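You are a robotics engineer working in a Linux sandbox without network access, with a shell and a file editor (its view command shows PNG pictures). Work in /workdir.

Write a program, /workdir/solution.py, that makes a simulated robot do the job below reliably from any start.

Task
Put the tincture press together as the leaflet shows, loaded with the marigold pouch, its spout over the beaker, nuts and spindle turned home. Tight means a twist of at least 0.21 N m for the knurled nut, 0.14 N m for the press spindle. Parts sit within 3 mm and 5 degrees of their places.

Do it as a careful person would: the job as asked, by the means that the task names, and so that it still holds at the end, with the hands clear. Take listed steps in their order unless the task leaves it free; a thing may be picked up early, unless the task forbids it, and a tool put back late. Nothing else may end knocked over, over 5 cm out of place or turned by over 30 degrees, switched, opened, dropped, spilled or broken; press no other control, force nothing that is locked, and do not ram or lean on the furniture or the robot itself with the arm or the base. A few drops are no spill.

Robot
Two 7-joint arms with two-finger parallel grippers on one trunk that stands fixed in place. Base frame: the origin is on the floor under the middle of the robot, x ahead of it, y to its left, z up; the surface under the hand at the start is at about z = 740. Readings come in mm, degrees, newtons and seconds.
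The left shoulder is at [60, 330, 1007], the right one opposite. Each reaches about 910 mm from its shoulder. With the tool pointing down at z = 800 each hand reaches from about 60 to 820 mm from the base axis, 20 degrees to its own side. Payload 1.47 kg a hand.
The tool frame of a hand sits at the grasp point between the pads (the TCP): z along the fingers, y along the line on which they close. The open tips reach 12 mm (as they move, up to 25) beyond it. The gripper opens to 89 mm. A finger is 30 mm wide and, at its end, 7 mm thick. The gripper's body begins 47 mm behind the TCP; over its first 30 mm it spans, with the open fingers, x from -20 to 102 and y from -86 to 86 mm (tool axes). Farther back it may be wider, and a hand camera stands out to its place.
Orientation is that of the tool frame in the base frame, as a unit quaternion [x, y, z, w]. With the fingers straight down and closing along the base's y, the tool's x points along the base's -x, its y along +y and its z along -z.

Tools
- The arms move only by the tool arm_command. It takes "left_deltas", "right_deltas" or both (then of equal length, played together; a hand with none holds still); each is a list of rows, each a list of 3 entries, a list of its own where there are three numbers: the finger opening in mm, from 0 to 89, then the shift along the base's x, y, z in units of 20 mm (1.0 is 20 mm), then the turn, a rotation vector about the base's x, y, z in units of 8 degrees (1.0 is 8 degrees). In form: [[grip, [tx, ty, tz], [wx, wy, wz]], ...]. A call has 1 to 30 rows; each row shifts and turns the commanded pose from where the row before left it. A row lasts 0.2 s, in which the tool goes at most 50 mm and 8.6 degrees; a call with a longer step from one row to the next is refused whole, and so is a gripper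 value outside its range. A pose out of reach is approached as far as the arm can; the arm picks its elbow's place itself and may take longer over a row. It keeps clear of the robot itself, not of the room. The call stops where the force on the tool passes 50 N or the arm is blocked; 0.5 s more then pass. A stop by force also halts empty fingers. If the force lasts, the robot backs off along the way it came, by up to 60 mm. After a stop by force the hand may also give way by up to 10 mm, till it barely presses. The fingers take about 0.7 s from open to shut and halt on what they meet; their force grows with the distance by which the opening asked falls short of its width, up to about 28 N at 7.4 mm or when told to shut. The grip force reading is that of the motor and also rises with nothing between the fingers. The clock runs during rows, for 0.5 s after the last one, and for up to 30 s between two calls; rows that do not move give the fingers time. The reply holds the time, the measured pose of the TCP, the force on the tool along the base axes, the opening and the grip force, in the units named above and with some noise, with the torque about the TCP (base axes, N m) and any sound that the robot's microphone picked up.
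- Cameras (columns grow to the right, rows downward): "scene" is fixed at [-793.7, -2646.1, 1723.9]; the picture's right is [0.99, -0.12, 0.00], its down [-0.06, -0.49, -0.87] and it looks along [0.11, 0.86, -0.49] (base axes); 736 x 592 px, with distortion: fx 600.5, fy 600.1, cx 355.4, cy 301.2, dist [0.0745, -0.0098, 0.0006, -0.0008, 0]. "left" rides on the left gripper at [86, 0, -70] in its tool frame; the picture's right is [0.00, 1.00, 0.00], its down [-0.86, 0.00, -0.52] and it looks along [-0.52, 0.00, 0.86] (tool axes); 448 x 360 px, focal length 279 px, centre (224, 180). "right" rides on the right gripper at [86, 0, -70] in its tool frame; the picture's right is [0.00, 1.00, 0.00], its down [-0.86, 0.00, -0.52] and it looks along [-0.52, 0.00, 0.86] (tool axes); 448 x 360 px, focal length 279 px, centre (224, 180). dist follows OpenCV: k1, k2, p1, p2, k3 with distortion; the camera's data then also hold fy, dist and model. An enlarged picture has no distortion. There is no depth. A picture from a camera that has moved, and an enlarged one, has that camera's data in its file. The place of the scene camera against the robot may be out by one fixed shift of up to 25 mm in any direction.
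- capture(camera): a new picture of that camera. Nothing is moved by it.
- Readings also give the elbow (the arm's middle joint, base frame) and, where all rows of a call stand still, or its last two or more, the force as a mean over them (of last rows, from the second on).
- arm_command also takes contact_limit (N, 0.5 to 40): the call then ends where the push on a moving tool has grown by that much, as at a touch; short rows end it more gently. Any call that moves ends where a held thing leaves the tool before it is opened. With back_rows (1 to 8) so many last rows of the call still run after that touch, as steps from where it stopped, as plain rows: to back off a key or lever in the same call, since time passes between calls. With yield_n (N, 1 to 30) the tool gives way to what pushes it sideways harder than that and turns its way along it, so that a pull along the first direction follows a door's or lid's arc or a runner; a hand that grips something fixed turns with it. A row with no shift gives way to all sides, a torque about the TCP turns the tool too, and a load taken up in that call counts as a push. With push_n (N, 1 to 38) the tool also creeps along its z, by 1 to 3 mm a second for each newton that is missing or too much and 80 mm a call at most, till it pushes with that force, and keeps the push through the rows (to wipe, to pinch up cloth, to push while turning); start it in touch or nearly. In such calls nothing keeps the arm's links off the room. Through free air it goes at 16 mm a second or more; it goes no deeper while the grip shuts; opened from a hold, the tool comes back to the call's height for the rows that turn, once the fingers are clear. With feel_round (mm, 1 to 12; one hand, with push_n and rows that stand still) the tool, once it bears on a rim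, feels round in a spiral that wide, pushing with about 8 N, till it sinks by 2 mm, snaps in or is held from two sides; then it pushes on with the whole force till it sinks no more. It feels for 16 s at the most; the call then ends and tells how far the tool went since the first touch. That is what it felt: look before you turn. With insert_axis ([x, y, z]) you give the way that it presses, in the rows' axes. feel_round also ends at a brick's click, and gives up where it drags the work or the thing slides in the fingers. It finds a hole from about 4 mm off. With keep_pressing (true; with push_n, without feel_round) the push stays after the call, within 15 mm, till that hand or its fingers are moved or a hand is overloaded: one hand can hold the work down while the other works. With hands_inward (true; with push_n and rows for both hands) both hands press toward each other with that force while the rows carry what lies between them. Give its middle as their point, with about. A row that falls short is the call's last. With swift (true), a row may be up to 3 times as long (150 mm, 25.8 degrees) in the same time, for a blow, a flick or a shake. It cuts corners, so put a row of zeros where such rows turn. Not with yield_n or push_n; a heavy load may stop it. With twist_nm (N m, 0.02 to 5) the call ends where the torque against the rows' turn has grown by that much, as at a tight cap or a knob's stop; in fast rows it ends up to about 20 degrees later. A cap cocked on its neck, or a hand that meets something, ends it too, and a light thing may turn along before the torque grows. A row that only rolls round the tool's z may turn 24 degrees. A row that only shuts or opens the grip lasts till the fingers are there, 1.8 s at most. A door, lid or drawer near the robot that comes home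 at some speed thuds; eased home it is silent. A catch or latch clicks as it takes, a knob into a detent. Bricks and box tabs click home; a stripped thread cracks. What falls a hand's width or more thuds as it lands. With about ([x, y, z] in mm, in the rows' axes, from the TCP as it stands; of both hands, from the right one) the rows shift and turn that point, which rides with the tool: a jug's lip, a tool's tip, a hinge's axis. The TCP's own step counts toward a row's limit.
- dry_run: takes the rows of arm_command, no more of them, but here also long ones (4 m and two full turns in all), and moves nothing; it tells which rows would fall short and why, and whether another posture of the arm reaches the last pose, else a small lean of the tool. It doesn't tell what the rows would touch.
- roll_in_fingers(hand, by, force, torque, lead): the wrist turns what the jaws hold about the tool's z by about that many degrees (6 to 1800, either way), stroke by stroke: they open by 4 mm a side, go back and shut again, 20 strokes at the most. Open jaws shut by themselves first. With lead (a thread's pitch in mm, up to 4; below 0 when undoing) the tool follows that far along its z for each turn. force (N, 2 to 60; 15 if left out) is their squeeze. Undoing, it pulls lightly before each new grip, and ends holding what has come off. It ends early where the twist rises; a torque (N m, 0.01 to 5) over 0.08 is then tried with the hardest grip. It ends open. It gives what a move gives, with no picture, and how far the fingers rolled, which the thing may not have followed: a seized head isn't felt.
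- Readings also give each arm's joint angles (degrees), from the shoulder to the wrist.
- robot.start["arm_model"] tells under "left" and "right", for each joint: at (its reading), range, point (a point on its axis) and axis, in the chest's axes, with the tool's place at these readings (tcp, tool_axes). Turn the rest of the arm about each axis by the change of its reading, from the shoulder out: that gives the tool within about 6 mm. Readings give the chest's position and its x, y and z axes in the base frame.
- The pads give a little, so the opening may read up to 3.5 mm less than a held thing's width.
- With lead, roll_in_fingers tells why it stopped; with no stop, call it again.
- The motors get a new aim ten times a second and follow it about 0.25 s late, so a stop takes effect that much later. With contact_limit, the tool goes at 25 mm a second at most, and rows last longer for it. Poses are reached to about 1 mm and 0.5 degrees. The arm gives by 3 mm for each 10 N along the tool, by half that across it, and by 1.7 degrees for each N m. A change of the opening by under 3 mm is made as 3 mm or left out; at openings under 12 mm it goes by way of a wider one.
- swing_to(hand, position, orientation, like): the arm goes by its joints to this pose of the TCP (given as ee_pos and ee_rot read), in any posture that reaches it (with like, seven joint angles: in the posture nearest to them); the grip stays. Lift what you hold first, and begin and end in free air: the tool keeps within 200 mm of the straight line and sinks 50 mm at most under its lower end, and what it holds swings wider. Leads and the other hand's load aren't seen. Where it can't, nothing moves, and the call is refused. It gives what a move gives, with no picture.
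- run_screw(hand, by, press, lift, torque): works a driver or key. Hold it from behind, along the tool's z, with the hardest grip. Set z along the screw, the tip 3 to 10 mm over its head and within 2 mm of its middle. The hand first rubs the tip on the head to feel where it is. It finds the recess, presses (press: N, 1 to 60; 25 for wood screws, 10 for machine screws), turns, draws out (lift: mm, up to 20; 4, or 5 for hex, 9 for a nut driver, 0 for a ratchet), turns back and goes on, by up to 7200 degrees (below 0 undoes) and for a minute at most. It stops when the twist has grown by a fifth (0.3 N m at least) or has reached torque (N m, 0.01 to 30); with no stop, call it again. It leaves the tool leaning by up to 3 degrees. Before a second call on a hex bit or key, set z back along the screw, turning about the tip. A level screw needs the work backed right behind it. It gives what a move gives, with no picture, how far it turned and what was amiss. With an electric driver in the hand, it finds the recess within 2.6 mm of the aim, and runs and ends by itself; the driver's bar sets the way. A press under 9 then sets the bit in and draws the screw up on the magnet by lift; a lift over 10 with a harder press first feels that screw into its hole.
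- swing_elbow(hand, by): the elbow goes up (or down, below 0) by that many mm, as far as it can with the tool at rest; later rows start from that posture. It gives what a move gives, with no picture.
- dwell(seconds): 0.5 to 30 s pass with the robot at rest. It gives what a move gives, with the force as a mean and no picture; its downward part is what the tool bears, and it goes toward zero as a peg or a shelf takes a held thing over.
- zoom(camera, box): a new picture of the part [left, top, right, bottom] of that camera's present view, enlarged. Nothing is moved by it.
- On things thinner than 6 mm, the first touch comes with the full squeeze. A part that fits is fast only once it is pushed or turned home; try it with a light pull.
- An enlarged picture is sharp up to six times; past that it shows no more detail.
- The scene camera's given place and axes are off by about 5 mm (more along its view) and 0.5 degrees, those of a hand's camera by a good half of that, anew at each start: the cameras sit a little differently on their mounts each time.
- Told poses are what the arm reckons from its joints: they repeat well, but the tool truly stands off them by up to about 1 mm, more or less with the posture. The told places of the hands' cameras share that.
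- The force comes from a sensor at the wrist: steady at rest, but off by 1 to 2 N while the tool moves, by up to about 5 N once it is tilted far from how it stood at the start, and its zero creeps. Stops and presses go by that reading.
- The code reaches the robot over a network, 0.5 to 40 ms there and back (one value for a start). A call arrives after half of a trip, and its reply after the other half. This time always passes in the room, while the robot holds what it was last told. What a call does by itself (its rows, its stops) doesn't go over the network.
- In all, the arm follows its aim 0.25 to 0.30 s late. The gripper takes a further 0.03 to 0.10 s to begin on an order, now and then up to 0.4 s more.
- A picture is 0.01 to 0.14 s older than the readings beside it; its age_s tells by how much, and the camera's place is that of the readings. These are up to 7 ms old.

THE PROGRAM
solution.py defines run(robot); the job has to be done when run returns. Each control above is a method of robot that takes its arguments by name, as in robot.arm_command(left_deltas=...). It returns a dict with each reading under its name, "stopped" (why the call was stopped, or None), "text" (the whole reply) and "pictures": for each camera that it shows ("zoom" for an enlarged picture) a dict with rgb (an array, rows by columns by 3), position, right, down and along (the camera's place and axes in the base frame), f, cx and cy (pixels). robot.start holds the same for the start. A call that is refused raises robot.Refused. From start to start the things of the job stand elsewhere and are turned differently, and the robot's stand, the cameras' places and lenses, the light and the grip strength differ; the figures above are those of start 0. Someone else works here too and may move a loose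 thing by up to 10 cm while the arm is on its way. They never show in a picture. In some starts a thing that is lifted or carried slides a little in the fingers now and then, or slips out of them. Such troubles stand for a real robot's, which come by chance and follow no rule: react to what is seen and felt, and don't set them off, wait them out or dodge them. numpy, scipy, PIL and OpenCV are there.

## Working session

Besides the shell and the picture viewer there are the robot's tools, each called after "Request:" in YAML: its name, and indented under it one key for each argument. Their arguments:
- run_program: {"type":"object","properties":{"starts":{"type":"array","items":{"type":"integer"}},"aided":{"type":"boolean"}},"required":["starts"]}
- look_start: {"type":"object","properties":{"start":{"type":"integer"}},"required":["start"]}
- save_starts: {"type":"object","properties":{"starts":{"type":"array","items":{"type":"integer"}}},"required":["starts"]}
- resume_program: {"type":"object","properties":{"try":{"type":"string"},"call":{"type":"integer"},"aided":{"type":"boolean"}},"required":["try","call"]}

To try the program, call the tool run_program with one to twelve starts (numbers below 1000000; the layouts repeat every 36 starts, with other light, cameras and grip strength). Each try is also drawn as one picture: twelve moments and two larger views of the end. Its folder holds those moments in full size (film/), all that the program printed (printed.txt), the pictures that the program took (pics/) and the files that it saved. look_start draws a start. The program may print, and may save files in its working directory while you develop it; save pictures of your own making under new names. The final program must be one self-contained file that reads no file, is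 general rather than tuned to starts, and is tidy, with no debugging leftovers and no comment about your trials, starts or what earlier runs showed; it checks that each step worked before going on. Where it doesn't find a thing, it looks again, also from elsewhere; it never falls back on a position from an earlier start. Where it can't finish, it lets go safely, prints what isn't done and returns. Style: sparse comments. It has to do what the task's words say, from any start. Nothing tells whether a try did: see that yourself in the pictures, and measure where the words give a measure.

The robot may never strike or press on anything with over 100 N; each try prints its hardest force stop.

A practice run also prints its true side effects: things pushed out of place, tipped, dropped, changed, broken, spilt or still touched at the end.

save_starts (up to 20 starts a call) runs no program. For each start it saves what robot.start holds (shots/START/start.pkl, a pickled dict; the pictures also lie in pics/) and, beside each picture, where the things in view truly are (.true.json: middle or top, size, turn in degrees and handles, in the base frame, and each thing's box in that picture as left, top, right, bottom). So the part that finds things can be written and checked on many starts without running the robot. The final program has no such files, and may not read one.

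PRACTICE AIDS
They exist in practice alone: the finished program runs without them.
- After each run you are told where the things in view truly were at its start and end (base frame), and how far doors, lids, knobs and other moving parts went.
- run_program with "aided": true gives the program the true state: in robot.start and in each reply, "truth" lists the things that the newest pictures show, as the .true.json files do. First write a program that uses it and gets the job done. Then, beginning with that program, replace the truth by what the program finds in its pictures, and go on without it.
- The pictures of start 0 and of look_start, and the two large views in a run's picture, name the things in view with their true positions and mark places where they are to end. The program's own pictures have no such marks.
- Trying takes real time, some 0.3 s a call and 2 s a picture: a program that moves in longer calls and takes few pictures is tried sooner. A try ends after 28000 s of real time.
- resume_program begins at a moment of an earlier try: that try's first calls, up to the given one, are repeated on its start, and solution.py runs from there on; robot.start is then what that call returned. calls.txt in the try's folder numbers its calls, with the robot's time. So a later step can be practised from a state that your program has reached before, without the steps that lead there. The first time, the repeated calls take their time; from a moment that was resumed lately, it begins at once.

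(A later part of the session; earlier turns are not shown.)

```bash
cd /workdir && cat src/d_see.py
```

```text
# ---------------------------------------------------------------- pictures

def sample(image, pixels):
    flat = pixels.reshape(-1, 2).astype(np.float32)
    rows = np.resize(flat, (-(-len(flat) // 1000), 1000, 2))
    values = cv2.remap(image, rows, None, cv2.INTER_LINEAR, borderMode=cv2.BORDER_REPLICATE)
    return values.reshape(len(rows) * 1000, -1)[:len(flat)].reshape(*pixels.shape[:-1], -1)


def edge_field(tone, blur):
    """Cosine and sine of twice the direction across the edge at each pixel, fading where it is faint."""
    smooth = cv2.GaussianBlur(tone, (0, 0), blur)
    gx, gy = (cv2.Sobel(smooth, -1, *order, scale=1 / 8) for order in ((1, 0), (0, 1)))
    xx, yy, xy = (np.einsum("ijk,ijk->ij", a, b) for a, b in ((gx, gx), (gy, gy), (gx, gy)))
    field = cv2.GaussianBlur(np.dstack([xx - yy, 2 * xy, xx + yy]), (0, 0), blur)
    return field[..., :2] / (field[..., 2:] + 0.05 / (0.64 + blur ** 2))


def chroma(rgb):
    logs = np.log(rgb.astype(np.float32) + 4)
    return logs[..., ::2] - logs[..., 1:2]


class Picture:
    def __init__(self, data, arm):
        self.rgb, self.f = data["rgb"], data["f"]
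        self.centre = np.array([data["cx"], data["cy"]]) - 0.5
        self.arm, self.tool, self.fingers = arm, arm.tool, finger_shape(arm.gap)
        self.load, self.grasp = arm.load, arm.grasp
        self.fields = {}

    def tone(self):
        return cv2.GaussianBlur(np.sqrt(self.rgb.astype(np.float32) + 4), (0, 0), 0.8)

    @property
    def camera(self):
        return self.tool @ self.arm.camera @ self.arm.mount

    @property
    def eye(self):
        return self.camera[:3, 3]

    def project(self, points):
        local = (points - self.eye) @ self.camera[:3, :3]
        return self.centre + self.f * local[..., :2] / np.maximum(local[..., 2:], 1.0)

    def lift(self, pixels, z):
        """The points at height z that these pixels show."""
        flat = (np.asarray(pixels, float) - self.centre) / self.f
        rays = np.concatenate([flat, np.ones_like(flat[..., :1])], -1) @ self.camera[:3, :3].T
        return self.eye + rays * ((z - self.eye[2]) / np.minimum(rays[..., 2:], -0.05))

    def scale(self, point):
        """Pixels to the mm at this point."""
        return self.f / max((point - self.eye) @ self.camera[:3, 2], 20.0)

    def inside(self, pixels):
        return ((pixels > 4) & (pixels < np.array(self.rgb.shape[1::-1]) - 5)).all(-1)

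    def shows(self, points, parts=()):
        """Which of the points lie in view and behind neither the fingers, what they hold, nor one of the parts."""
        seen = self.inside(self.project(points))
        solids = [(self.fingers, self.tool, 0.8), *((part.shape, part.place, -0.4) for part in parts)]
        if self.load and self.load not in parts:
            solids.append((self.load.shape, self.tool @ self.grasp, 1.5))
        for shape, place, grow in solids:
            if seen.any():
                back = inverse(place)
                seen[seen] = ~shape.hides(apply(back, points[seen]), apply(back, self.eye), grow)
        return seen

    def edges_of(self, parts, others=()):
        points, tangents = [], []
        for part in parts:
            p, t = part.shape.edges(apply(inverse(part.place), self.eye), bool(self.scale(part.at) > 2.5))
            points.append(apply(part.place, p))
            tangents.append(t @ part.place[:3, :3].T)
        points, tangents = np.vstack(points), np.vstack(tangents)
        seen = self.shows(points, [*parts, *(other for other in others if other not in parts)])
        return points[seen], tangents[seen]

    def normals(self, points, tangents):
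        along = unit(self.project(points + 0.2 * tangents) - self.project(points))
        return np.stack([-along[..., 1], along[..., 0]], -1)

    def support(self, points, tangents, blur):
        """For each edge point, from -1 to 1, how well an edge of the picture runs within about blur mm of it."""
        blur = float(np.clip(np.round(blur * self.scale(points.reshape(-1, 3).mean(0))), 0.6, 12))
        if blur not in self.fields:
            self.fields[blur] = edge_field(self.tone, blur)
        field, (x, y) = sample(self.fields[blur], self.project(points)), np.moveaxis(self.normals(points, tangents), -1, 0)
        return field[..., 0] * (x * x - y * y) + field[..., 1] * 2 * x * y

    def find_edges(self, pixels, normals, reach):
        """The strongest edge within reach pixels along each normal: its offset and its strength."""
        step = max(0.5, reach / 16)
        offsets = span(reach + 2 * step, step)
        along = np.stack([normals[:, 1], -normals[:, 0]], 1)
        probes = pixels[:, None] + offsets[:, None] * normals[:, None]
        profile = sum(sample(self.tone, probes + k * along[:, None]) for k in (-1.5, 0, 1.5)) / 3
        slope = length(profile[:, 2:] - profile[:, :-2]) / (2 * step)
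        before, here, after = slope[:, :-2], slope[:, 1:-1], slope[:, 2:]
        peak = (here >= before) & (here > after)
        offsets = offsets[2:-2]
        best = np.argmax(peak * np.sqrt(here) * np.exp(-0.5 * (offsets / (0.7 * reach)) ** 2), 1)
        a, b, c = (v[np.arange(len(best)), best] for v in (before, here, after))
        shift = np.clip(0.5 * (a - c) / np.minimum(a - 2 * b + c, -1e-6), -0.5, 0.5)
        return offsets[best] + shift * step, np.where(peak.any(1), b, 0.0)


def adjust(model, spread, reaches):
    """Finds the small change that lays a model's edges on those of the pictures.

    model(change) gives a list of (picture, place, tangents), where place(change) gives the edge points; spread is
    how large each entry of the change is expected to be; reaches are the search widths in mm, one for each round.
    Returns the change and the share of the edge points that agree with it.
    """
    spread = np.array(spread, float)
    change = np.zeros(len(spread))
    free = np.flatnonzero(spread)
    agree = 0.0
    for reach in reaches:
        found = []
        for picture, place, tangents in model(change):
            if len(tangents) < 6:
                continue
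            points = place(change)
            pixels, normals = picture.project(points), picture.normals(points, tangents)
            scale = picture.scale(points.mean(0))
            width = max(reach * scale, 2.0)
            offset, strength = picture.find_edges(pixels, normals, width)
            moved = [picture.project(place(change + 0.02 * np.eye(len(change))[k])) - pixels for k in free]
            slope = np.stack([(m * normals).sum(1) for m in moved], 1) / 0.02 / scale
            clear = strength ** 2 / (strength ** 2 + 0.12 ** 2)
            found.append((offset / scale, slope, clear, clear / (1 + len(points) / 60), np.full(len(points), width / scale)))
        if not found:
            return change, 0.0
        miss, slope, clear, weight, size = (np.concatenate(column) for column in zip(*found))
        step = np.zeros(len(free))
        for narrowing in (0.8, 0.5, 0.35, 0.25):
            w = weight / (1 + ((miss - slope @ step) / (narrowing * size)) ** 2) ** 2 / (0.6 * size) ** 2
            normal = slope.T @ (slope * w[:, None]) + np.diag(spread[free] ** -2.0)
            step = np.linalg.solve(normal, slope.T @ (w * miss) - change[free] / spread[free] ** 2)
        change[free] += step
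        agree = float(np.mean((np.abs(miss - slope @ step) < 0.55 * size) & (clear > 0.3)))
    return change, agree


def refine(parts, pictures, others, spread, reaches=(2, 1.2, 0.7, 0.5), frame=None):
    """Moves the parts as one body, by shifts and turns in frame, till they fit the pictures; returns how well."""
    frame = pose(parts[0].at) if frame is None else frame
    starts = [inverse(frame) @ part.place for part in parts]

    def move(change):
        there = frame @ pose(change[:3], change[3:])
        for part, start in zip(parts, starts):
            part.place = there @ start
        return there

    def model(change):
        back = inverse(move(change))
        for picture in pictures:
            points, tangents = picture.edges_of(parts, others)
            yield picture, lambda c, home=apply(back, points): apply(frame @ pose(c[:3], c[3:]), home), tangents

    change, agree = adjust(model, spread, reaches)
    move(change)
    return agree


def rate(parts, pictures, others, motions, blur):
    """How well the pictures bear out the parts' edges after each of these motions."""
    total, count = np.zeros(len(motions)), 10
    for picture in pictures:
        points, tangents = picture.edges_of(parts, others)
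        if len(points):
            thin = 1 + len(points) * len(motions) // 150000
            turn = np.swapaxes(motions[:, :3, :3], 1, 2)
            total += thin * picture.support(apply(motions, points[::thin]), tangents[::thin] @ turn, blur).sum(1)
            count += len(points)
    return total / count


def search(parts, pictures, others, changes, blur, frame=None):
    """Moves the parts by the best of these changes (shifts and turns in frame), the smaller where two fit alike."""
    frame = pose(parts[0].at) if frame is None else frame
    motions = frame @ pose(changes[:, :3], changes[:, 3:]) @ inverse(frame)
    best = np.argmax(rate(parts, pictures, others, motions, blur) - 0.005 * length(changes))
    for part in parts:
        part.place = motions[best] @ part.place


def calibrate(arm, finger_views, press=(), press_views=()):
    """Corrects the camera's place on the hand from pictures of the fingers and, if given, of the press."""
    def remounted(picture, change):
        return picture.camera @ inverse(pose(change[..., :3], change[..., 3:6])) @ inverse(picture.camera)

    def fingers(picture):
        points, tangents = picture.fingers.edges(picture.eye)
        points, tangents = apply(picture.tool, points), tangents @ picture.tool[:3, :3].T
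        inside = picture.inside(picture.project(points))
        return points[inside], tangents[inside]

    def shifted(change):
        return press[0].place @ pose(change[6:9], change[9] * UP) @ inverse(press[0].place)

    def model(_):
        for picture in finger_views:
            points, tangents = fingers(picture)
            yield picture, lambda c, view=picture, p=points: apply(remounted(view, c), p), tangents
        for picture in press_views:
            points, tangents = picture.edges_of(press)
            yield picture, lambda c, view=picture, p=points: apply(remounted(view, c) @ shifted(c), p), tangents

    if not press:
        changes, rating = grid(span(7, 1), span(7, 1), span(12, 2), [0], [0], [0]), 0
        for picture in finger_views:
            points, tangents = fingers(picture)
            rating += picture.support(apply(remounted(picture, changes), points[::2]), tangents[::2], 0.4).sum(1)
        arm.mount = pose(changes[rating.argmax(), :3])
    spread = [2, 2, 3, 0.3, 0.3, 0.3] + [3, 3, 3, 1] * bool(press)
    change, agree = adjust(model, spread, (3, 2, 1.2, 0.8, 0.5, 0.4, 0.4)[0 if press else 2:])
    arm.mount = arm.mount @ pose(change[:3], change[3:6])
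    if press:
        motion = shifted(change)
        for part in press:
            part.place = motion @ part.place
    return agree


def flat_changes(reach, step, turns=(0,)):
    return grid(span(reach, step), span(reach, step), [0], [0], [0], turns)


# ---------------------------------------------------------------- finding the parts

CELL = 1.25
NEAR_CORNER, FAR_CORNER = np.array([140, -700]), np.array([1060, 720])


def plane(low, high, z, cell):
    xs, ys = (np.arange(a, b, cell) for a, b in zip(low, high))
    return grid(xs, ys, [z]).reshape(len(xs), len(ys), 3)


def ring_kernels(radius):
    half = int(radius / CELL) + 3
    down, across = np.mgrid[-half:half + 1, -half:half + 1] * CELL
    weight, angle = np.exp(-0.5 * ((np.hypot(down, across) - radius) / 0.8) ** 2), 2 * np.arctan2(down, across)
    return [(weight * wave(angle) / weight.sum()).astype(np.float32) for wave in (np.cos, np.sin)]


def tint_miss(kind, at, picture):
    """How far the colour at this place is from the kind's, in units of its scatter."""
    radius, z = kind.probe
    points = at + z * UP + radius * heading(np.arange(0, 360, 15))
    tint = np.median(chroma(sample(picture.rgb, picture.project(points))), 0) - picture.arm.table_tint
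    return length(tint - kind.tint[:2]) / kind.tint[2]


def ring_centres(kind, picture, low, high):
    """Places between low and high where the picture shows the kind's circles, with a score for each."""
    (rows, columns), floor = picture.rgb.shape[:2], TABLE + kind.stand
    corners = picture.lift(grid((0, columns), (0, rows)), floor + kind.rings[0][1])[:, :2]
    low, high = np.maximum(low - kind.rings[0][0], corners.min(0)), np.minimum(high + kind.rings[0][0], corners.max(0))
    if (high - low).min() < 2 * kind.rings[0][0]:
        return []
    response = 0
    for z, rings in itertools.groupby(kind.rings, key=lambda ring: ring[1]):
        points = plane(low, high, floor + z, CELL)
        pixels = picture.project(points)
        field = edge_field(sample(picture.tone, pixels), 0.6) * picture.inside(pixels)[..., None]
        kernels = [ring_kernels(radius) for radius, _ in rings]
        response += sum(cv2.filter2D(field[..., k], -1, pair[k], borderType=cv2.BORDER_CONSTANT)
                        for pair in kernels for k in (0, 1)) / len(kind.rings)
    peaks = np.argwhere((response == cv2.dilate(response, np.ones((13, 13), np.uint8))) & (response > 0.3))
    peaks = sorted(map(tuple, peaks), key=lambda peak: -response[peak])[:25]
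    places = [np.array([*points[peak][:2], floor]) for peak in peaks]
    return [(response[peak] - 0.04 * tint_miss(kind, at, picture) ** 2, at) for peak, at in zip(peaks, places)]


def crowds(kind, at, part):
    """Whether a part of this kind at that place would stand inside the other part."""
    solids = part.shape.prisms(part.place)
    solids[:, 6] = 0
    return gaps(np.array([[*at[:2], 0.0, 0.0]]), solids).min() < 0.7 * min(kind.radius, 50)


def rating(parts, pictures, others, blur=0.4):
    return rate(parts, pictures, others, np.eye(4)[None], blur)[0]


def locate(parts, pictures, others, reach=0, sag=0):
    """Fits parts, as one body, within reach (and sag in height) of where they were; returns their rating."""
    turning = bool(parts[0].kind.period)
    if reach:
        search(parts, pictures, others, flat_changes(reach, 1.5, span(6 * turning, 3)), 1.2)
    search(parts, pictures, others, flat_changes(2.4, 0.4), 0.3)
    refine(parts, pictures, others, (1, 1, sag, 0, 0, turning * (2 if reach else 0.5)), (1.2, 0.8, 0.5, 0.5))
    return rating(parts, pictures, others)


def locate_load(arm, pictures):
    """Measures how the load sits in the fingers, where it may have slid and swung; returns its rating."""
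    part, turning, fits = arm.load, bool(arm.load.kind.period), []
    pads, before = pose(apply(arm.tool, (0, 0, finger_reach(arm.gap) - 8))) @ spin(yaw_of(arm.tool)), arm.tool @ arm.grasp
    across = grid(span(2, 0.5), span(1, 0.5), [0], [0], [0], span(2.4 * turning, 0.8)), 0.3
    slid = grid(span(5, 0.5), [0], np.arange(-8, 2, 0.5), [0], [0], [0]), 0.3
    swung = grid(span(9, 1.5), [0], np.arange(-12, 5, 1.5), [0], span(16, 4), [0]), 1.2
    closer = grid(span(2.5, 0.5), [0], span(2.5, 0.5), [0], span(3, 1.5), [0]), 0.3
    for searches in ([across], [slid, across], [swung, closer, across]):
        part.place, loose = before, len(searches) > 1
        for changes, blur in searches:
            search([part], pictures, [], changes, blur, pads)
        refine([part], pictures, [], (1, 0.5, 0.5 + loose, 0.5, 0.7 + loose, turning), (1.2, 0.8, 0.5, 0.5), pads)
        moved = length(part.at - before[:3, 3]) + 2 * length(turn_between(before, part.place))
        fits.append((rating([part], pictures, []), 0.03 * loose + 0.006 * moved, part.place))
    score, _, part.place = max(fits, key=lambda fit: fit[0] - fit[1])
    log("load", part.kind.name, *(fit[0] for fit in fits), vec(inverse(pads) @ part.place @ inverse(before) @ pads), off(part)); keep(pictures[-1], "load", part)  # DEV
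    arm.grasp = inverse(arm.tool) @ part.place
    return score


def face(part, pictures, blur):
    """Turns a part to the yaw that its edges bear out best."""
    places = part.place @ spin(np.arange(0, part.kind.period or 1, 3))
    part.place = max(places, key=lambda place: rating([Part(part.kind, place)], pictures, [], blur))


def spot(kind, pictures, others, low, high):
    """Likely parts of this kind between the corners low and high, as pairs of a score and a part."""
    marks = [(*mark, picture) for picture in pictures for mark in ring_centres(kind, picture, low, high)]
    tried, found = [], []
    for _, at, picture in sorted(marks, key=lambda mark: -mark[0]):
        if len(tried) == 5 or any(length(at - old) < 8 for old in tried) or any(crowds(kind, at, other) for other in others):
            continue
        tried.append(at)
        part = Part(kind, pose(at))
        face(part, [picture], 1.5)
        top = at + kind.probe[1] * UP + kind.probe[0] * heading(np.arange(0, 360, 45))
        fits = []
        for view in pictures:
            if view.shows(top, others).mean() > 0.7:
                seen = Part(kind, part.place)
                refine([seen], [view], others, (3, 3, 0, 0, 0, 3 * bool(kind.period)), (4, 2, 1.2))
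                shift = inverse(part.place) @ seen.place
                fits.append((rating([seen], [view], others, 0.6), tint_miss(kind, seen.at, view), *shift[:3, 3], yaw_of(shift)))
        if fits:
            typical = np.median(fits, 0)
            part.place = part.place @ pose(typical[2:5], typical[5] * UP)
            found.append((typical[0] - 0.02 * np.min(fits, 0)[1] ** 2, part))
    return found


def take_stock(kinds, pictures, known, low=NEAR_CORNER, high=FAR_CORNER):
    """Parts of these kinds, the clearest first; what the pictures don't show is left out."""
    candidates = [candidate for kind in dict.fromkeys(kinds) for candidate in spot(kind, pictures, known, low, high)]
    wanted, found = list(kinds), []
    for score, part in sorted(candidates, key=lambda candidate: -candidate[0]):
        if score > 0.42 and part.kind in wanted and not any(crowds(part.kind, part.at, other) for other in found):
            log("spotted", part.kind.name, score, part.at, yaw_of(part.place))  # DEV
            wanted.remove(part.kind)
            found.append(part)
    return found


def table_tint(pictures):
    points = plane((480, -300), (700, 300), TABLE, 8).reshape(-1, 3)
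    return np.median(np.vstack([chroma(sample(view.rgb, view.project(points)))[view.shows(points)] for view in pictures]), 0)


def bare_table(cells, pictures):
    """Which cells belong to the stretch of smooth, table-coloured surface that the pictures show."""
    points, bare = cells.reshape(-1, 3), False
    for picture in pictures:
        pixels, smooth = picture.project(points), cv2.GaussianBlur(picture.rgb, (0, 0), 1.2)
        texture = cv2.morphologyEx(np.log(smooth + np.float32(4)), cv2.MORPH_GRADIENT, np.ones((9, 9), np.uint8))
        plain = length(chroma(sample(smooth, pixels)) - picture.arm.table_tint) < 0.17
        bare = bare | (picture.shows(points) & plain & (sample(texture, pixels).max(1) < 0.2))
    labels, _ = ndimage.label(ndimage.binary_opening(bare.reshape(cells.shape[:2]), np.ones((3, 3))))
    return labels == np.bincount(labels.ravel(), minlength=2)[1:].argmax() + 1
```

```bash
cd /workdir && cat src/e_arm.py src/f_plan.py src/g_bench.py
```

```text
# ---------------------------------------------------------------- the arms

REACH = 644  # from the shoulder to the wrist


class Arm:
    def __init__(self, robot, hand):
        self.robot, self.hand = robot, hand
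        self.side = 1 if hand == "left" else -1
        self.shoulder = np.add(robot.start["chest position"], robot.start["arm_model"][hand]["point"][1])
        self.mount, self.table_tint = np.eye(4), np.zeros(2)
        self.opening, self.load, self.width, self.grasp, self.source = 89.0, None, None, None, None
        self.rest = tool_pose((340, 410 * self.side, 1130), 0, 20)
        self.read(robot.start)
        self.aim, self.free_force, self.free_torque = self.tool, self.force, self.torque
        first = robot.start["pictures"][hand]
        axes = Rotation.from_matrix(np.stack([first[axis] for axis in ("right", "down", "along")], 1))
        self.camera = inverse(self.tool) @ pose(first["position"], axes.as_rotvec(degrees=True))
        self.focal, self.frame = first["f"], np.array(first["rgb"].shape[1::-1])

    def read(self, reply):
        self.tool = pose(reply[self.hand + "_ee_pos"], Rotation.from_quat(reply[self.hand + "_ee_rot"]).as_rotvec(degrees=True))
        self.force = np.array(reply.get(self.hand + "_mean force", reply[self.hand + "_contact_force"]))
        self.torque = np.array(reply[self.hand + "_wrist_torque"])
        self.gap, self.joints, self.stopped = reply[self.hand + "_finger_gap"], reply[self.hand + "_joint angles"], reply["stopped"]
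        if self.load:
            self.load.place = self.tool @ self.grasp

    def rows(self, poses):
        """The rows that lead through the poses, in the tenths of a mm that the arm counts in."""
        shifts = np.diff(np.round([T[:3, 3] for T in poses], 1), axis=0) / 20
        return [[self.opening, shift.tolist(), (turn_between(*pair) / 8).tolist()]
                for shift, pair in zip(shifts, itertools.pairwise(poses))]

    def play(self, poses, **options):
        """Commands these poses one after the other; False if the arm stopped on the way."""
        aims = [self.aim]
        for T in poses:
            last = aims[-1]
            shift, turn = (T - last)[:3, 3], turn_between(last, T)
            count = int(max(length(shift) / 48, length(turn) / 8.4)) + 1
            aims += [pose(k / count * shift) @ turned(last, k / count * turn, last[:3, 3]) for k in range(1, count + 1)]
        rows = self.rows(aims)
        for first in range(0, len(rows), 30):
            self.read(self.robot.arm_command(**{self.hand + "_deltas": rows[first:first + 30]}, **options))
            if self.stopped:
                self.aim = self.tool
                if "row's line" in self.stopped:
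                    way = unit((aims[-1] - aims[0])[:3, 3])
                    self.aim = pose(way * (way @ (self.tool - aims[0])[:3, 3])) @ aims[0]
                break
        else:
            self.aim = aims[-1]
        if self.load and not self.holds(self.width):
            part, self.load = self.load, None
            raise Lost(f"the {part.kind.name} slipped from the fingers")
        return not self.stopped

    def can_follow(self, poses):
        rows = self.rows([self.aim, *poses[::-1][::1 + len(poses) // 30][::-1]])
        reply = self.robot.dry_run(**{self.hand + "_deltas": rows})
        log("DRY", reply["text"]) if "fall short" in reply["text"] else None  # DEV
        return "fall short" not in reply["text"]

    def move(self, poses):
        """Goes through poses that should be free, and comes to rest."""
        arrived = self.play(poses + poses[-1:] * 3)
        miss, twist = (self.tool - self.aim)[:3, 3], turn_between(self.aim, self.tool)
        log("MISS", miss, twist) if length(miss) > 1.6 or length(twist) > 0.9 else None  # DEV
        # The tool moves in steps of 1 mm and 0.6 degrees; a miss of more than half a step means that the aim is off.
        self.aim = pose(miss - np.clip(miss, -0.6, 0.6)) @ turned(self.aim, twist - np.clip(twist, -0.35, 0.35), self.aim[:3, 3])
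        if not arrived or length(miss) > 5:
            raise Trouble(f"the {self.hand} arm was stopped on its way")

    def settle(self, T, point):
        """Goes to T, and then by whole steps till this point of the tool frame is as near its place as it can be."""
        self.move([T])
        for _ in range(3):
            miss = apply(T, point) - apply(self.tool, point)
            self.move([pose(np.round(miss)) @ self.tool])
            if np.abs(apply(T, point) - apply(self.tool, point))[:2].max() < 0.65:
                return

    def probe(self, rise, limit, gently=(0, 0)):
        """Goes up or down till it feels limit newtons, at a creep over so many mm at the start and the end; True at a touch."""
        steps, distance = [0.0], abs(rise)
        while steps[-1] < distance:
            creep = steps[-1] < gently[0] or steps[-1] >= distance - gently[1]
            steps.append(min(steps[-1] + 1, distance) if creep else min(steps[-1] + 4.5, distance - gently[1]))
        if distance < 0.5 or self.play([raised(self.aim, np.sign(rise) * step) for step in steps[1:]], contact_limit=limit):
            return False
        if "as much as was asked" not in self.stopped:
            raise Trouble(f"the {self.hand} arm was stopped on its way")
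        return True

    def grip(self, opening):
        self.opening = float(np.clip(opening, 0, 89))
        self.play([self.aim])

    def tare(self):
        self.free_force, self.free_torque = self.force, self.torque

    def holds(self, width):
        return abs(self.gap - width) < 2.6 and "left the tool" not in (self.stopped or "")

    def swing(self, T):
        """Goes to T by the joints, into the plain elbow-up posture."""
        like = [-20, -50, 8, 140, 10, 60, -10]
        orientation = Rotation.from_matrix(T[:3, :3]).as_quat().tolist()
        self.read(self.robot.swing_to(hand=self.hand, position=T[:3, 3].tolist(), orientation=orientation, like=like))
        self.aim = self.tool

    def coordinates(self, T):
        """Position, yaw, tilt and roll, with the yaw counted on from the arm's own bearing as the wrist does."""
        (yaw, tilt, roll), out = tool_angles(T), bearing(T[:3, 3] - self.shoulder)
        return np.array([*T[:3, 3], out + wrap(yaw - out), tilt, roll])

    def posture(self, tools):
        """For each pose the room left to the joints' limits (about in mm, below 0 out of reach), the wrist and the elbow."""
        tcp, z = tools[:, :3, 3], tools[:, :3, 2]
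        out = unit((tcp - 247 * z - self.shoulder) * (1, 1, 0))
        forearm = out
        for _ in range(4):
            bend = unit(forearm - z * (forearm * z).sum(1)[:, None])
            bend *= np.sign((bend * np.cross(np.cross(out, UP), z)).sum(1))[:, None]
            wrist = tcp - 247 * z - 76 * bend
            far = length(wrist - self.shoulder)
            line = (wrist - self.shoulder) / far[:, None]
            under = unit(line * line[:, 2:] - UP)
            corner = np.arccos(np.clip((far ** 2 + 351.2 ** 2 - 297.7 ** 2) / (2 * 351.2 * far), -1, 1))[:, None]
            forearm = np.cos(corner + 0.222) * line + np.sin(corner + 0.222) * under
        elbow = wrist - 351.2 * (np.cos(corner) * line + np.sin(corner) * under)
        pitch = np.degrees(np.arctan2((forearm * bend).sum(1), (forearm * z).sum(1)))
        roll = np.degrees(np.arccos(np.clip((bend * tools[:, :3, 0]).sum(1), -1, 1)))
        room = np.min([REACH - far, far - 205, 3 * (pitch - 16), 3 * (160 - roll)], 0)
        return room, wrist, elbow

    def within_reach(self, tools):
        """The poses, drawn in toward the shoulder where they are too far out."""
        for _ in range(4):
            out = self.posture(tools)[1] - self.shoulder
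            tools = pose(-unit(out * (1, 1, 0)) * np.maximum(length(out) - REACH + 5, 0)[:, None]) @ tools
        return tools

    def capture(self):
        return Picture(self.robot.capture(camera=self.hand)["pictures"][self.hand], self)

    def zoom(self, box):
        return Picture(self.robot.zoom(camera=self.hand, box=[float(v) for v in box])["pictures"]["zoom"], self)

    def close_up(self, points):
        """An enlarged picture that holds these points."""
        local = apply(inverse(self.tool @ self.camera @ self.mount), points)
        pixels = self.frame / 2 + self.focal * local[:, :2] / np.maximum(local[:, 2:], 20)
        low, high = np.clip([pixels.min(0), pixels.max(0)], 0, self.frame)
        size = self.frame * np.clip(((high - low + 10) / self.frame).max(), 1 / 6, 1)
        corner = np.clip((low + high - size) / 2, 0, self.frame - size)
        return self.zoom([*corner, *(corner + size)]) if size[0] < self.frame[0] else self.capture()

    def overview(self):
        """The whole view at twice the size, pieced together from four enlarged quarters brought to one exposure."""
        whole = self.capture()
        width, height = self.frame // 2
        corners = [(u, v) for v in (0, height) for u in (0, width)]
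        quarters = [self.zoom([u, v, u + width, v + height]).rgb for u, v in corners]
        gains = [whole.rgb[v:v + height, u:u + width].mean() / rgb.mean() for (u, v), rgb in zip(corners, quarters)]
        quarters = [(rgb * gain / max(gains)).astype(np.uint8) for rgb, gain in zip(quarters, gains)]
        whole.rgb = np.vstack([np.hstack(quarters[:2]), np.hstack(quarters[2:])])
        whole.f, whole.centre = 2 * whole.f, 2 * whole.centre + 0.5
        return whole


# ---------------------------------------------------------------- room to move

def gaps(balls, prisms, give=0.0):
    """The distance from each ball (x, y, z, radius) to each upright prism, whose top is taken lower by give."""
    x, y, yaw, half_x, half_y, radius, bore, top = prisms.T.astype(np.float32)
    balls = balls.astype(np.float32)[..., None]
    dx, dy = balls[..., 0, :] - x, balls[..., 1, :] - y
    cos, sin = np.cos(np.radians(yaw)), np.sin(np.radians(yaw))
    across = np.hypot(np.maximum(abs(dx * cos + dy * sin) - half_x, 0), np.maximum(abs(dy * cos - dx * sin) - half_y, 0))
    across = np.maximum(np.maximum(across - radius, bore - across), 0)
    return np.hypot(across, np.maximum(balls[..., 2, :] - top + give, 0)) - balls[..., 3, :]


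def as_balls(points):
    return np.column_stack([points, np.zeros(len(points))])


def block(x0, x1, y0, y1, top):
    return [(x0 + x1) / 2, (y0 + y1) / 2, 0, abs(x1 - x0) / 2, abs(y1 - y0) / 2, 0, 0, top]


def clearance(arm, tools, balls, prisms, give=0.0):
    """For each pose and each prism near by, the least distance from the balls that the tool carries and from the forearm."""
    _, wrist, elbow = arm.posture(tools)
    links = wrist[:, None] + np.array([0, 0.25, 0.5])[:, None] * (elbow - wrist)[:, None]
    centres = np.concatenate([apply(tools, balls[:, :3]), links], 1)
    radii = np.broadcast_to(np.append(balls[:, 3], [60, 55, 55])[:, None], (*centres.shape[:2], 1))
    balls = np.concatenate([centres, radii], -1)
    near = gaps(balls[:, ::5].reshape(-1, 4), prisms).min(0) < 120
    near[0] = True
    return np.vstack([gaps(batch, prisms[near], give).min(1) for batch in np.array_split(balls, 1 + len(tools) // 40)])


def route(arm, goal, prisms):
    """Poses that lead up, across and down to the goal, as low as the prisms allow."""
    balls = gripper_balls(max(arm.gap, arm.opening))
    if arm.load:
        balls = np.vstack([balls, as_balls(apply(arm.grasp, arm.load.shape.underside()))])
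    start, end = arm.coordinates(arm.aim), arm.coordinates(goal)
    for height in np.arange(min(start[2], end[2]), 1220, 20):
        corners = np.array([start, start, end, end])
        corners[1:3, 2] = np.maximum(corners[1:3, 2], height)
        legs = [np.linspace(a, b, 1 + int(np.ceil(max(length((b - a)[:3]) / 44, length((b - a)[3:]) / 7.8))))
                for a, b in itertools.pairwise(corners)]
        path, across = np.vstack(legs), np.repeat([False, True, False], [len(leg) for leg in legs])
        tools = arm.within_reach(tool_pose(path[:, :3], *path[:, 3:].T))
        drawn_in = length(tools[:, :3, 3] - path[:, :3]) > 3
        free = clearance(arm, tools, balls, prisms).min(1)
        aloft = apply(tools[across], balls[:, :3])[..., 2].min() > TABLE + 80
        if aloft and free[across].min() > 18 and (free[drawn_in] > 8).all() and arm.posture(tools)[0].min() > -3:
            return list(tools[np.append(length(np.diff(path, axis=0)) > 0.01, True)])
    raise Trouble(f"the {arm.hand} arm has no free way")


# ---------------------------------------------------------------- choosing a hold

Grip = collections.namedtuple("Grip", "width holds costs")
PLAY = 16  # by which the fingers are wider than a part when they come down round it
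TILTS = (-20, -10, 0, 5, 10, 15, 20, 25, 30, 36, 42)


def pinch(width, low, ways, tilts=TILTS, gain=4):
    """The poses of the tool, in a part's frame, that hold it about the axis of each way (a pose and its cost)."""
    holds, costs = [], []
    for tilt in tilts:
        # The pads' lower corner stays at the height low, and the axis crosses their end up to gain higher.
        inset = np.clip(gain / np.tan(np.radians(max(abs(tilt), 1))), gain + 1, 15) * (1 if tilt >= 0 else -1)
        hold = tool_pose((-inset, 0, low), 0, tilt) @ pose((15 * np.sign(inset), 0, -finger_reach(width)))
        holds += [way @ hold for way, _ in ways]
        costs += [cost + (tilt / 10) ** 2 * (2 if tilt < 0 else 1) for _, cost in ways]
    return Grip(width, np.array(holds), np.array(costs))


@functools.cache
def grips_of(kind):
    """The ways to grip a kind; only the first is sure enough to mount it."""
    if kind is PAN:
        ways = [(spin(angle) @ pose((48.6, 0, 0)) @ spin(turn), 0) for angle in (0, 25, 50, 130, 150, -150, -130, -50, -25) for turn in (90, -90)]
        grip = pinch(kind.width, kind.low, ways, (-10, -5, 0, 5, 10, 15))
        return [grip._replace(costs=grip.costs + [abs(tool_angles(hold)[1]) for hold in grip.holds])]
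    if kind is BAR:
        sides = [(pose((0, along, 0)) @ spin(90), abs(along) / 3) for along in (0, -25, 25)]
        return [pinch(kind.width, kind.low, sides), pinch(23.7, 17.3, [(spin(angle), 20) for angle in range(0, 180, 20)], gain=1.5)]
    return [pinch(kind.width, kind.low, [(np.eye(4), 0)])]


def likenesses(kind):
    """The turns that leave a part of this kind as it was."""
    return spin(np.arange(0, 360, kind.period or 10))


def strain(arm, tools, gap, prisms, rise):
    """What each of these poses costs for being near things or near the end of the reach, also when raised by rise."""
    flat = tools.reshape(-1, 4, 4)
    room = np.minimum(arm.posture(flat)[0], arm.posture(raised(flat, rise))[0])
    turn = wrap(yaw_of(flat) - bearing(flat[:, :3, 3] - arm.shoulder))
    able = (room > 6) & (np.abs(turn) < 150) & (arm.side * flat[:, 1, 3] > -260)
    cost = np.full(len(flat), np.inf)
    if able.any():
        free = np.maximum(clearance(arm, flat[able], gripper_balls(gap), prisms, 4), 0.1)
        cramped = np.where(free.min(1) > 3.5, (300 / free ** 2).sum(1), np.inf)
        cost[able] = cramped + 150 / (room[able] + 5) + (turn[able] / 80) ** 2
    return cost.reshape(tools.shape[:-2])


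class Station:
    """A place where a part is taken or left, with the strain of each arm, hold and turn of the part there."""

    def __init__(self, arms, kind, grip, place, prisms, play=PLAY, rise=None):
        self.arms, self.grip, self.places = arms, grip, place @ likenesses(kind)
        tools = self.places @ grip.holds[:, None]
        self.costs = np.array([strain(arm, tools, grip.width + play, prisms, rise or kind.lift) for arm in arms])


Carry = collections.namedtuple("Carry", "cost arm width hold source target")


def best_carry(source, target):
    """The cheapest way to bring a part from one station to another."""
    total = source.costs.min(2) + target.costs.min(2) + source.grip.costs
    arm, hold = best = np.unravel_index(total.argmin(), total.shape)
    ends = [end.places[end.costs[best].argmin()] for end in (source, target)]
    return Carry(total[best], source.arms[arm], source.grip.width, source.grip.holds[hold], *ends)


def best_stroke(arms, part, prisms):
    """The arm, the starting pose and the clockwise sweep with which a threaded part is turned best."""
    _, holds, costs = grips_of(part.kind)[0]
    tools = pose(part.at) @ spin(np.arange(360, 0, -10)) @ holds[:, None]
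    first = worst = np.array([strain(arm, tools, part.kind.width + 10, prisms, 35) for arm in arms]) + costs[:, None]
    totals = []
    for steps in range(1, 22):
        worst = np.maximum(worst, np.roll(first, -steps, 2))
        totals.append(worst + 400 / steps)
    steps, arm, *start = np.unravel_index(np.argmin(totals), np.shape(totals))
    if np.isinf(np.min(totals)):
        raise Trouble(f"no arm can turn the {part.kind.name}")
    return arms[arm], tools[tuple(start)], 10 * (steps + 1)


# ---------------------------------------------------------------- the bench

class Bench:
    """What is known of the things on the table, and how the arms get about among them."""

    def __init__(self, robot):
        self.robot = robot
        self.arms = [Arm(robot, hand) for hand in ("left", "right")]
        self.press, self.loose = [], []
        self.fixtures = np.array([block(-100, 110, -280, 280, 1080)])
        self.free_table = np.zeros((0, 4))
        self.surveys = 0

    def parts(self, but=None):
        return [part for part in self.press + self.loose if part is not but]

    def prisms(self, but=None):
        return np.vstack([self.fixtures, *(part.shape.prisms(part.place) for part in self.parts(but))])

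    def missing(self):
        wanted = collections.Counter(step.kind for step in LEAFLET)
        wanted.subtract(part.kind for part in self.parts() + [arm.load for arm in self.arms if arm.load])
        return list(wanted.elements())

    def travel(self, arm, goal):
        path = route(arm, goal, self.prisms())
        if not arm.can_follow(path):
            arm.move(route(arm, tool_pose((*arm.aim[:2, 3], 1130), *tool_angles(arm.aim)), self.prisms()))
            arm.swing(arm.rest)
            path = route(arm, goal, self.prisms())
            if not arm.can_follow(path):
                raise Trouble(f"the {arm.hand} arm can't get there")
        arm.move(path)

    def park(self, arm):
        if length((arm.aim - arm.rest)[:3, 3]) > 5:
            self.travel(arm, arm.rest)
        if abs(arm.joints[2]) > 25:
            arm.swing(arm.rest)

    def go(self, arm, goal, afresh=False):
        """Brings one hand to the goal with the other out of the way; afresh, it first undoes a twisted posture."""
        for other in self.arms:
            if other is not arm or (afresh and abs(arm.joints[2]) > 25):
                self.park(other)
        self.travel(arm, goal)

    def overviews(self):
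        """Pictures of the whole table, from somewhat different places each time."""
        shift = 45 * heading(120 * self.surveys) * (self.surveys > 0)
        self.surveys += 1
        pictures = []
        for arm in self.arms:
            for x, y in ((410, 130), (690, 130), (690, 390), (410, 390)):
                self.go(arm, tool_pose(shift + (x, y * arm.side, 1130), 0, 31))
                pictures.append(arm.overview())
            arm.table_tint = table_tint(pictures[-4:])
        return pictures

    def finger_views(self, arm):
        views = []
        for gap, boxes in ((15, [(114, 183, 334, 360)]), (45, [(114, 183, 334, 360)]), (89, [(0, 206, 192, 360), (256, 206, 448, 360)])):
            arm.grip(gap)
            views += [arm.zoom(box) for box in boxes]
        return views

    def press_views(self, arm):
        """Close pictures of the base and its rods from above, with the hand turned two ways."""
        base, views = self.press[0], []
        out = bearing(base.at - arm.shoulder)
        for yaw in (out - 60, out + 60):
            self.go(arm, tool_pose(base.at + 380 * UP - 38 * heading(yaw) - 20 * heading(out), yaw, 31))
            views.append(arm.close_up(apply(base.place, grid((-120, 56), (-104, 104), [14]))))
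            views += [arm.close_up(apply(rod.place, grid((-12, 12), (-12, 12), (170, 212)))) for rod in self.press[1:]]
        return views

    def get_ready(self):
        """Calibrates the hand cameras, finds the press and its parts, and maps what else is in the way."""
        fingers = {}
        for arm in self.arms:
            arm.move([raised(arm.aim, max(0, 1100 - arm.aim[2, 3]))])
            arm.swing(arm.rest)
        for arm in self.arms:
            arm.move([tool_pose((410, 390 * arm.side, 1130), 0, 31)])
            fingers[arm] = self.finger_views(arm)
            calibrate(arm, fingers[arm])
        while not self.press:
            if self.surveys == 3:
                raise Trouble("the press base was not found")
            pictures = self.overviews()
            self.press = take_stock([BASE], pictures, [])
        self.press += [Part(ROD, self.press[0].place @ pose((*at, 0))) for at in RODS]
        for arm in self.arms[::-1]:
            views = self.press_views(arm)
            search(self.press, views, [], flat_changes(6, 1, span(3, 1)), 1.0)
            agree = calibrate(arm, fingers[arm], self.press, views)
            log("calibrated", arm.hand, agree, vec(arm.mount), self.press[0].at, yaw_of(self.press[0].place))  # DEV
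        self.survey(pictures)
        self.map_room(pictures)

    def survey(self, pictures=None):
        self.loose = []
        for _ in range(3):
            self.loose += take_stock(self.missing(), pictures or self.overviews(), self.parts())
            log("SURVEY missing", [kind.name for kind in self.missing()], "odd", odd_things())  # DEV
            if not self.missing():
                return
            pictures = None

    def map_room(self, pictures):
        """Adds the rack, the things behind the press and the side walls to the fixtures, and notes where the table is."""
        racks = [part.kind.rack.prisms(pose(part.at)) for part in self.loose if part.kind.rack]
        self.fixtures = np.vstack([self.fixtures, *racks])
        cells = plane(NEAR_CORNER, FAR_CORNER, TABLE, 5)
        bare = bare_table(cells, pictures)
        room = 5 * ndimage.distance_transform_edt(ndimage.binary_fill_holes(bare))
        self.free_table = np.dstack([cells, room])[::8, ::8].reshape(-1, 4)
        strange = ~bare & (cells[..., 0] > self.press[0].at[0] + 60)
        strange[strange] = gaps(as_balls(cells[strange]), self.prisms()).min(1) > 15
        strange = ndimage.binary_opening(strange, np.ones((5, 5)))
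        xs = np.where(strange, cells[..., 0], FAR_CORNER[0]).min(0)
        fronts, ys = np.minimum.reduceat(xs, np.arange(0, len(xs), 6)), cells[0, ::6, 1]
        # A long straight front is the leaflet's, which leans back; anything else may rise sheer.
        runs = np.cumsum(np.abs(np.diff(fronts, prepend=0)) > 12)
        leans = np.bincount(runs)[runs] > 8
        blocks = [block(front + back, front + 300, y - 5, y + 30, TABLE + height)
                  for front, y, leaning in zip(fronts, ys, leans)
                  for back, height in (((0, 50), (25, 120), (60, 200), (100, 290)) if leaning else ((0, 150), (60, 290)))]
        for side in (1, -1):
            y = side * max(540, *(side * part.at[1] + 160 for part in self.parts()))
            blocks.append(block(300, 1200, y, y + side * 100, 1000))
        self.fixtures = np.vstack([self.fixtures, blocks])
```

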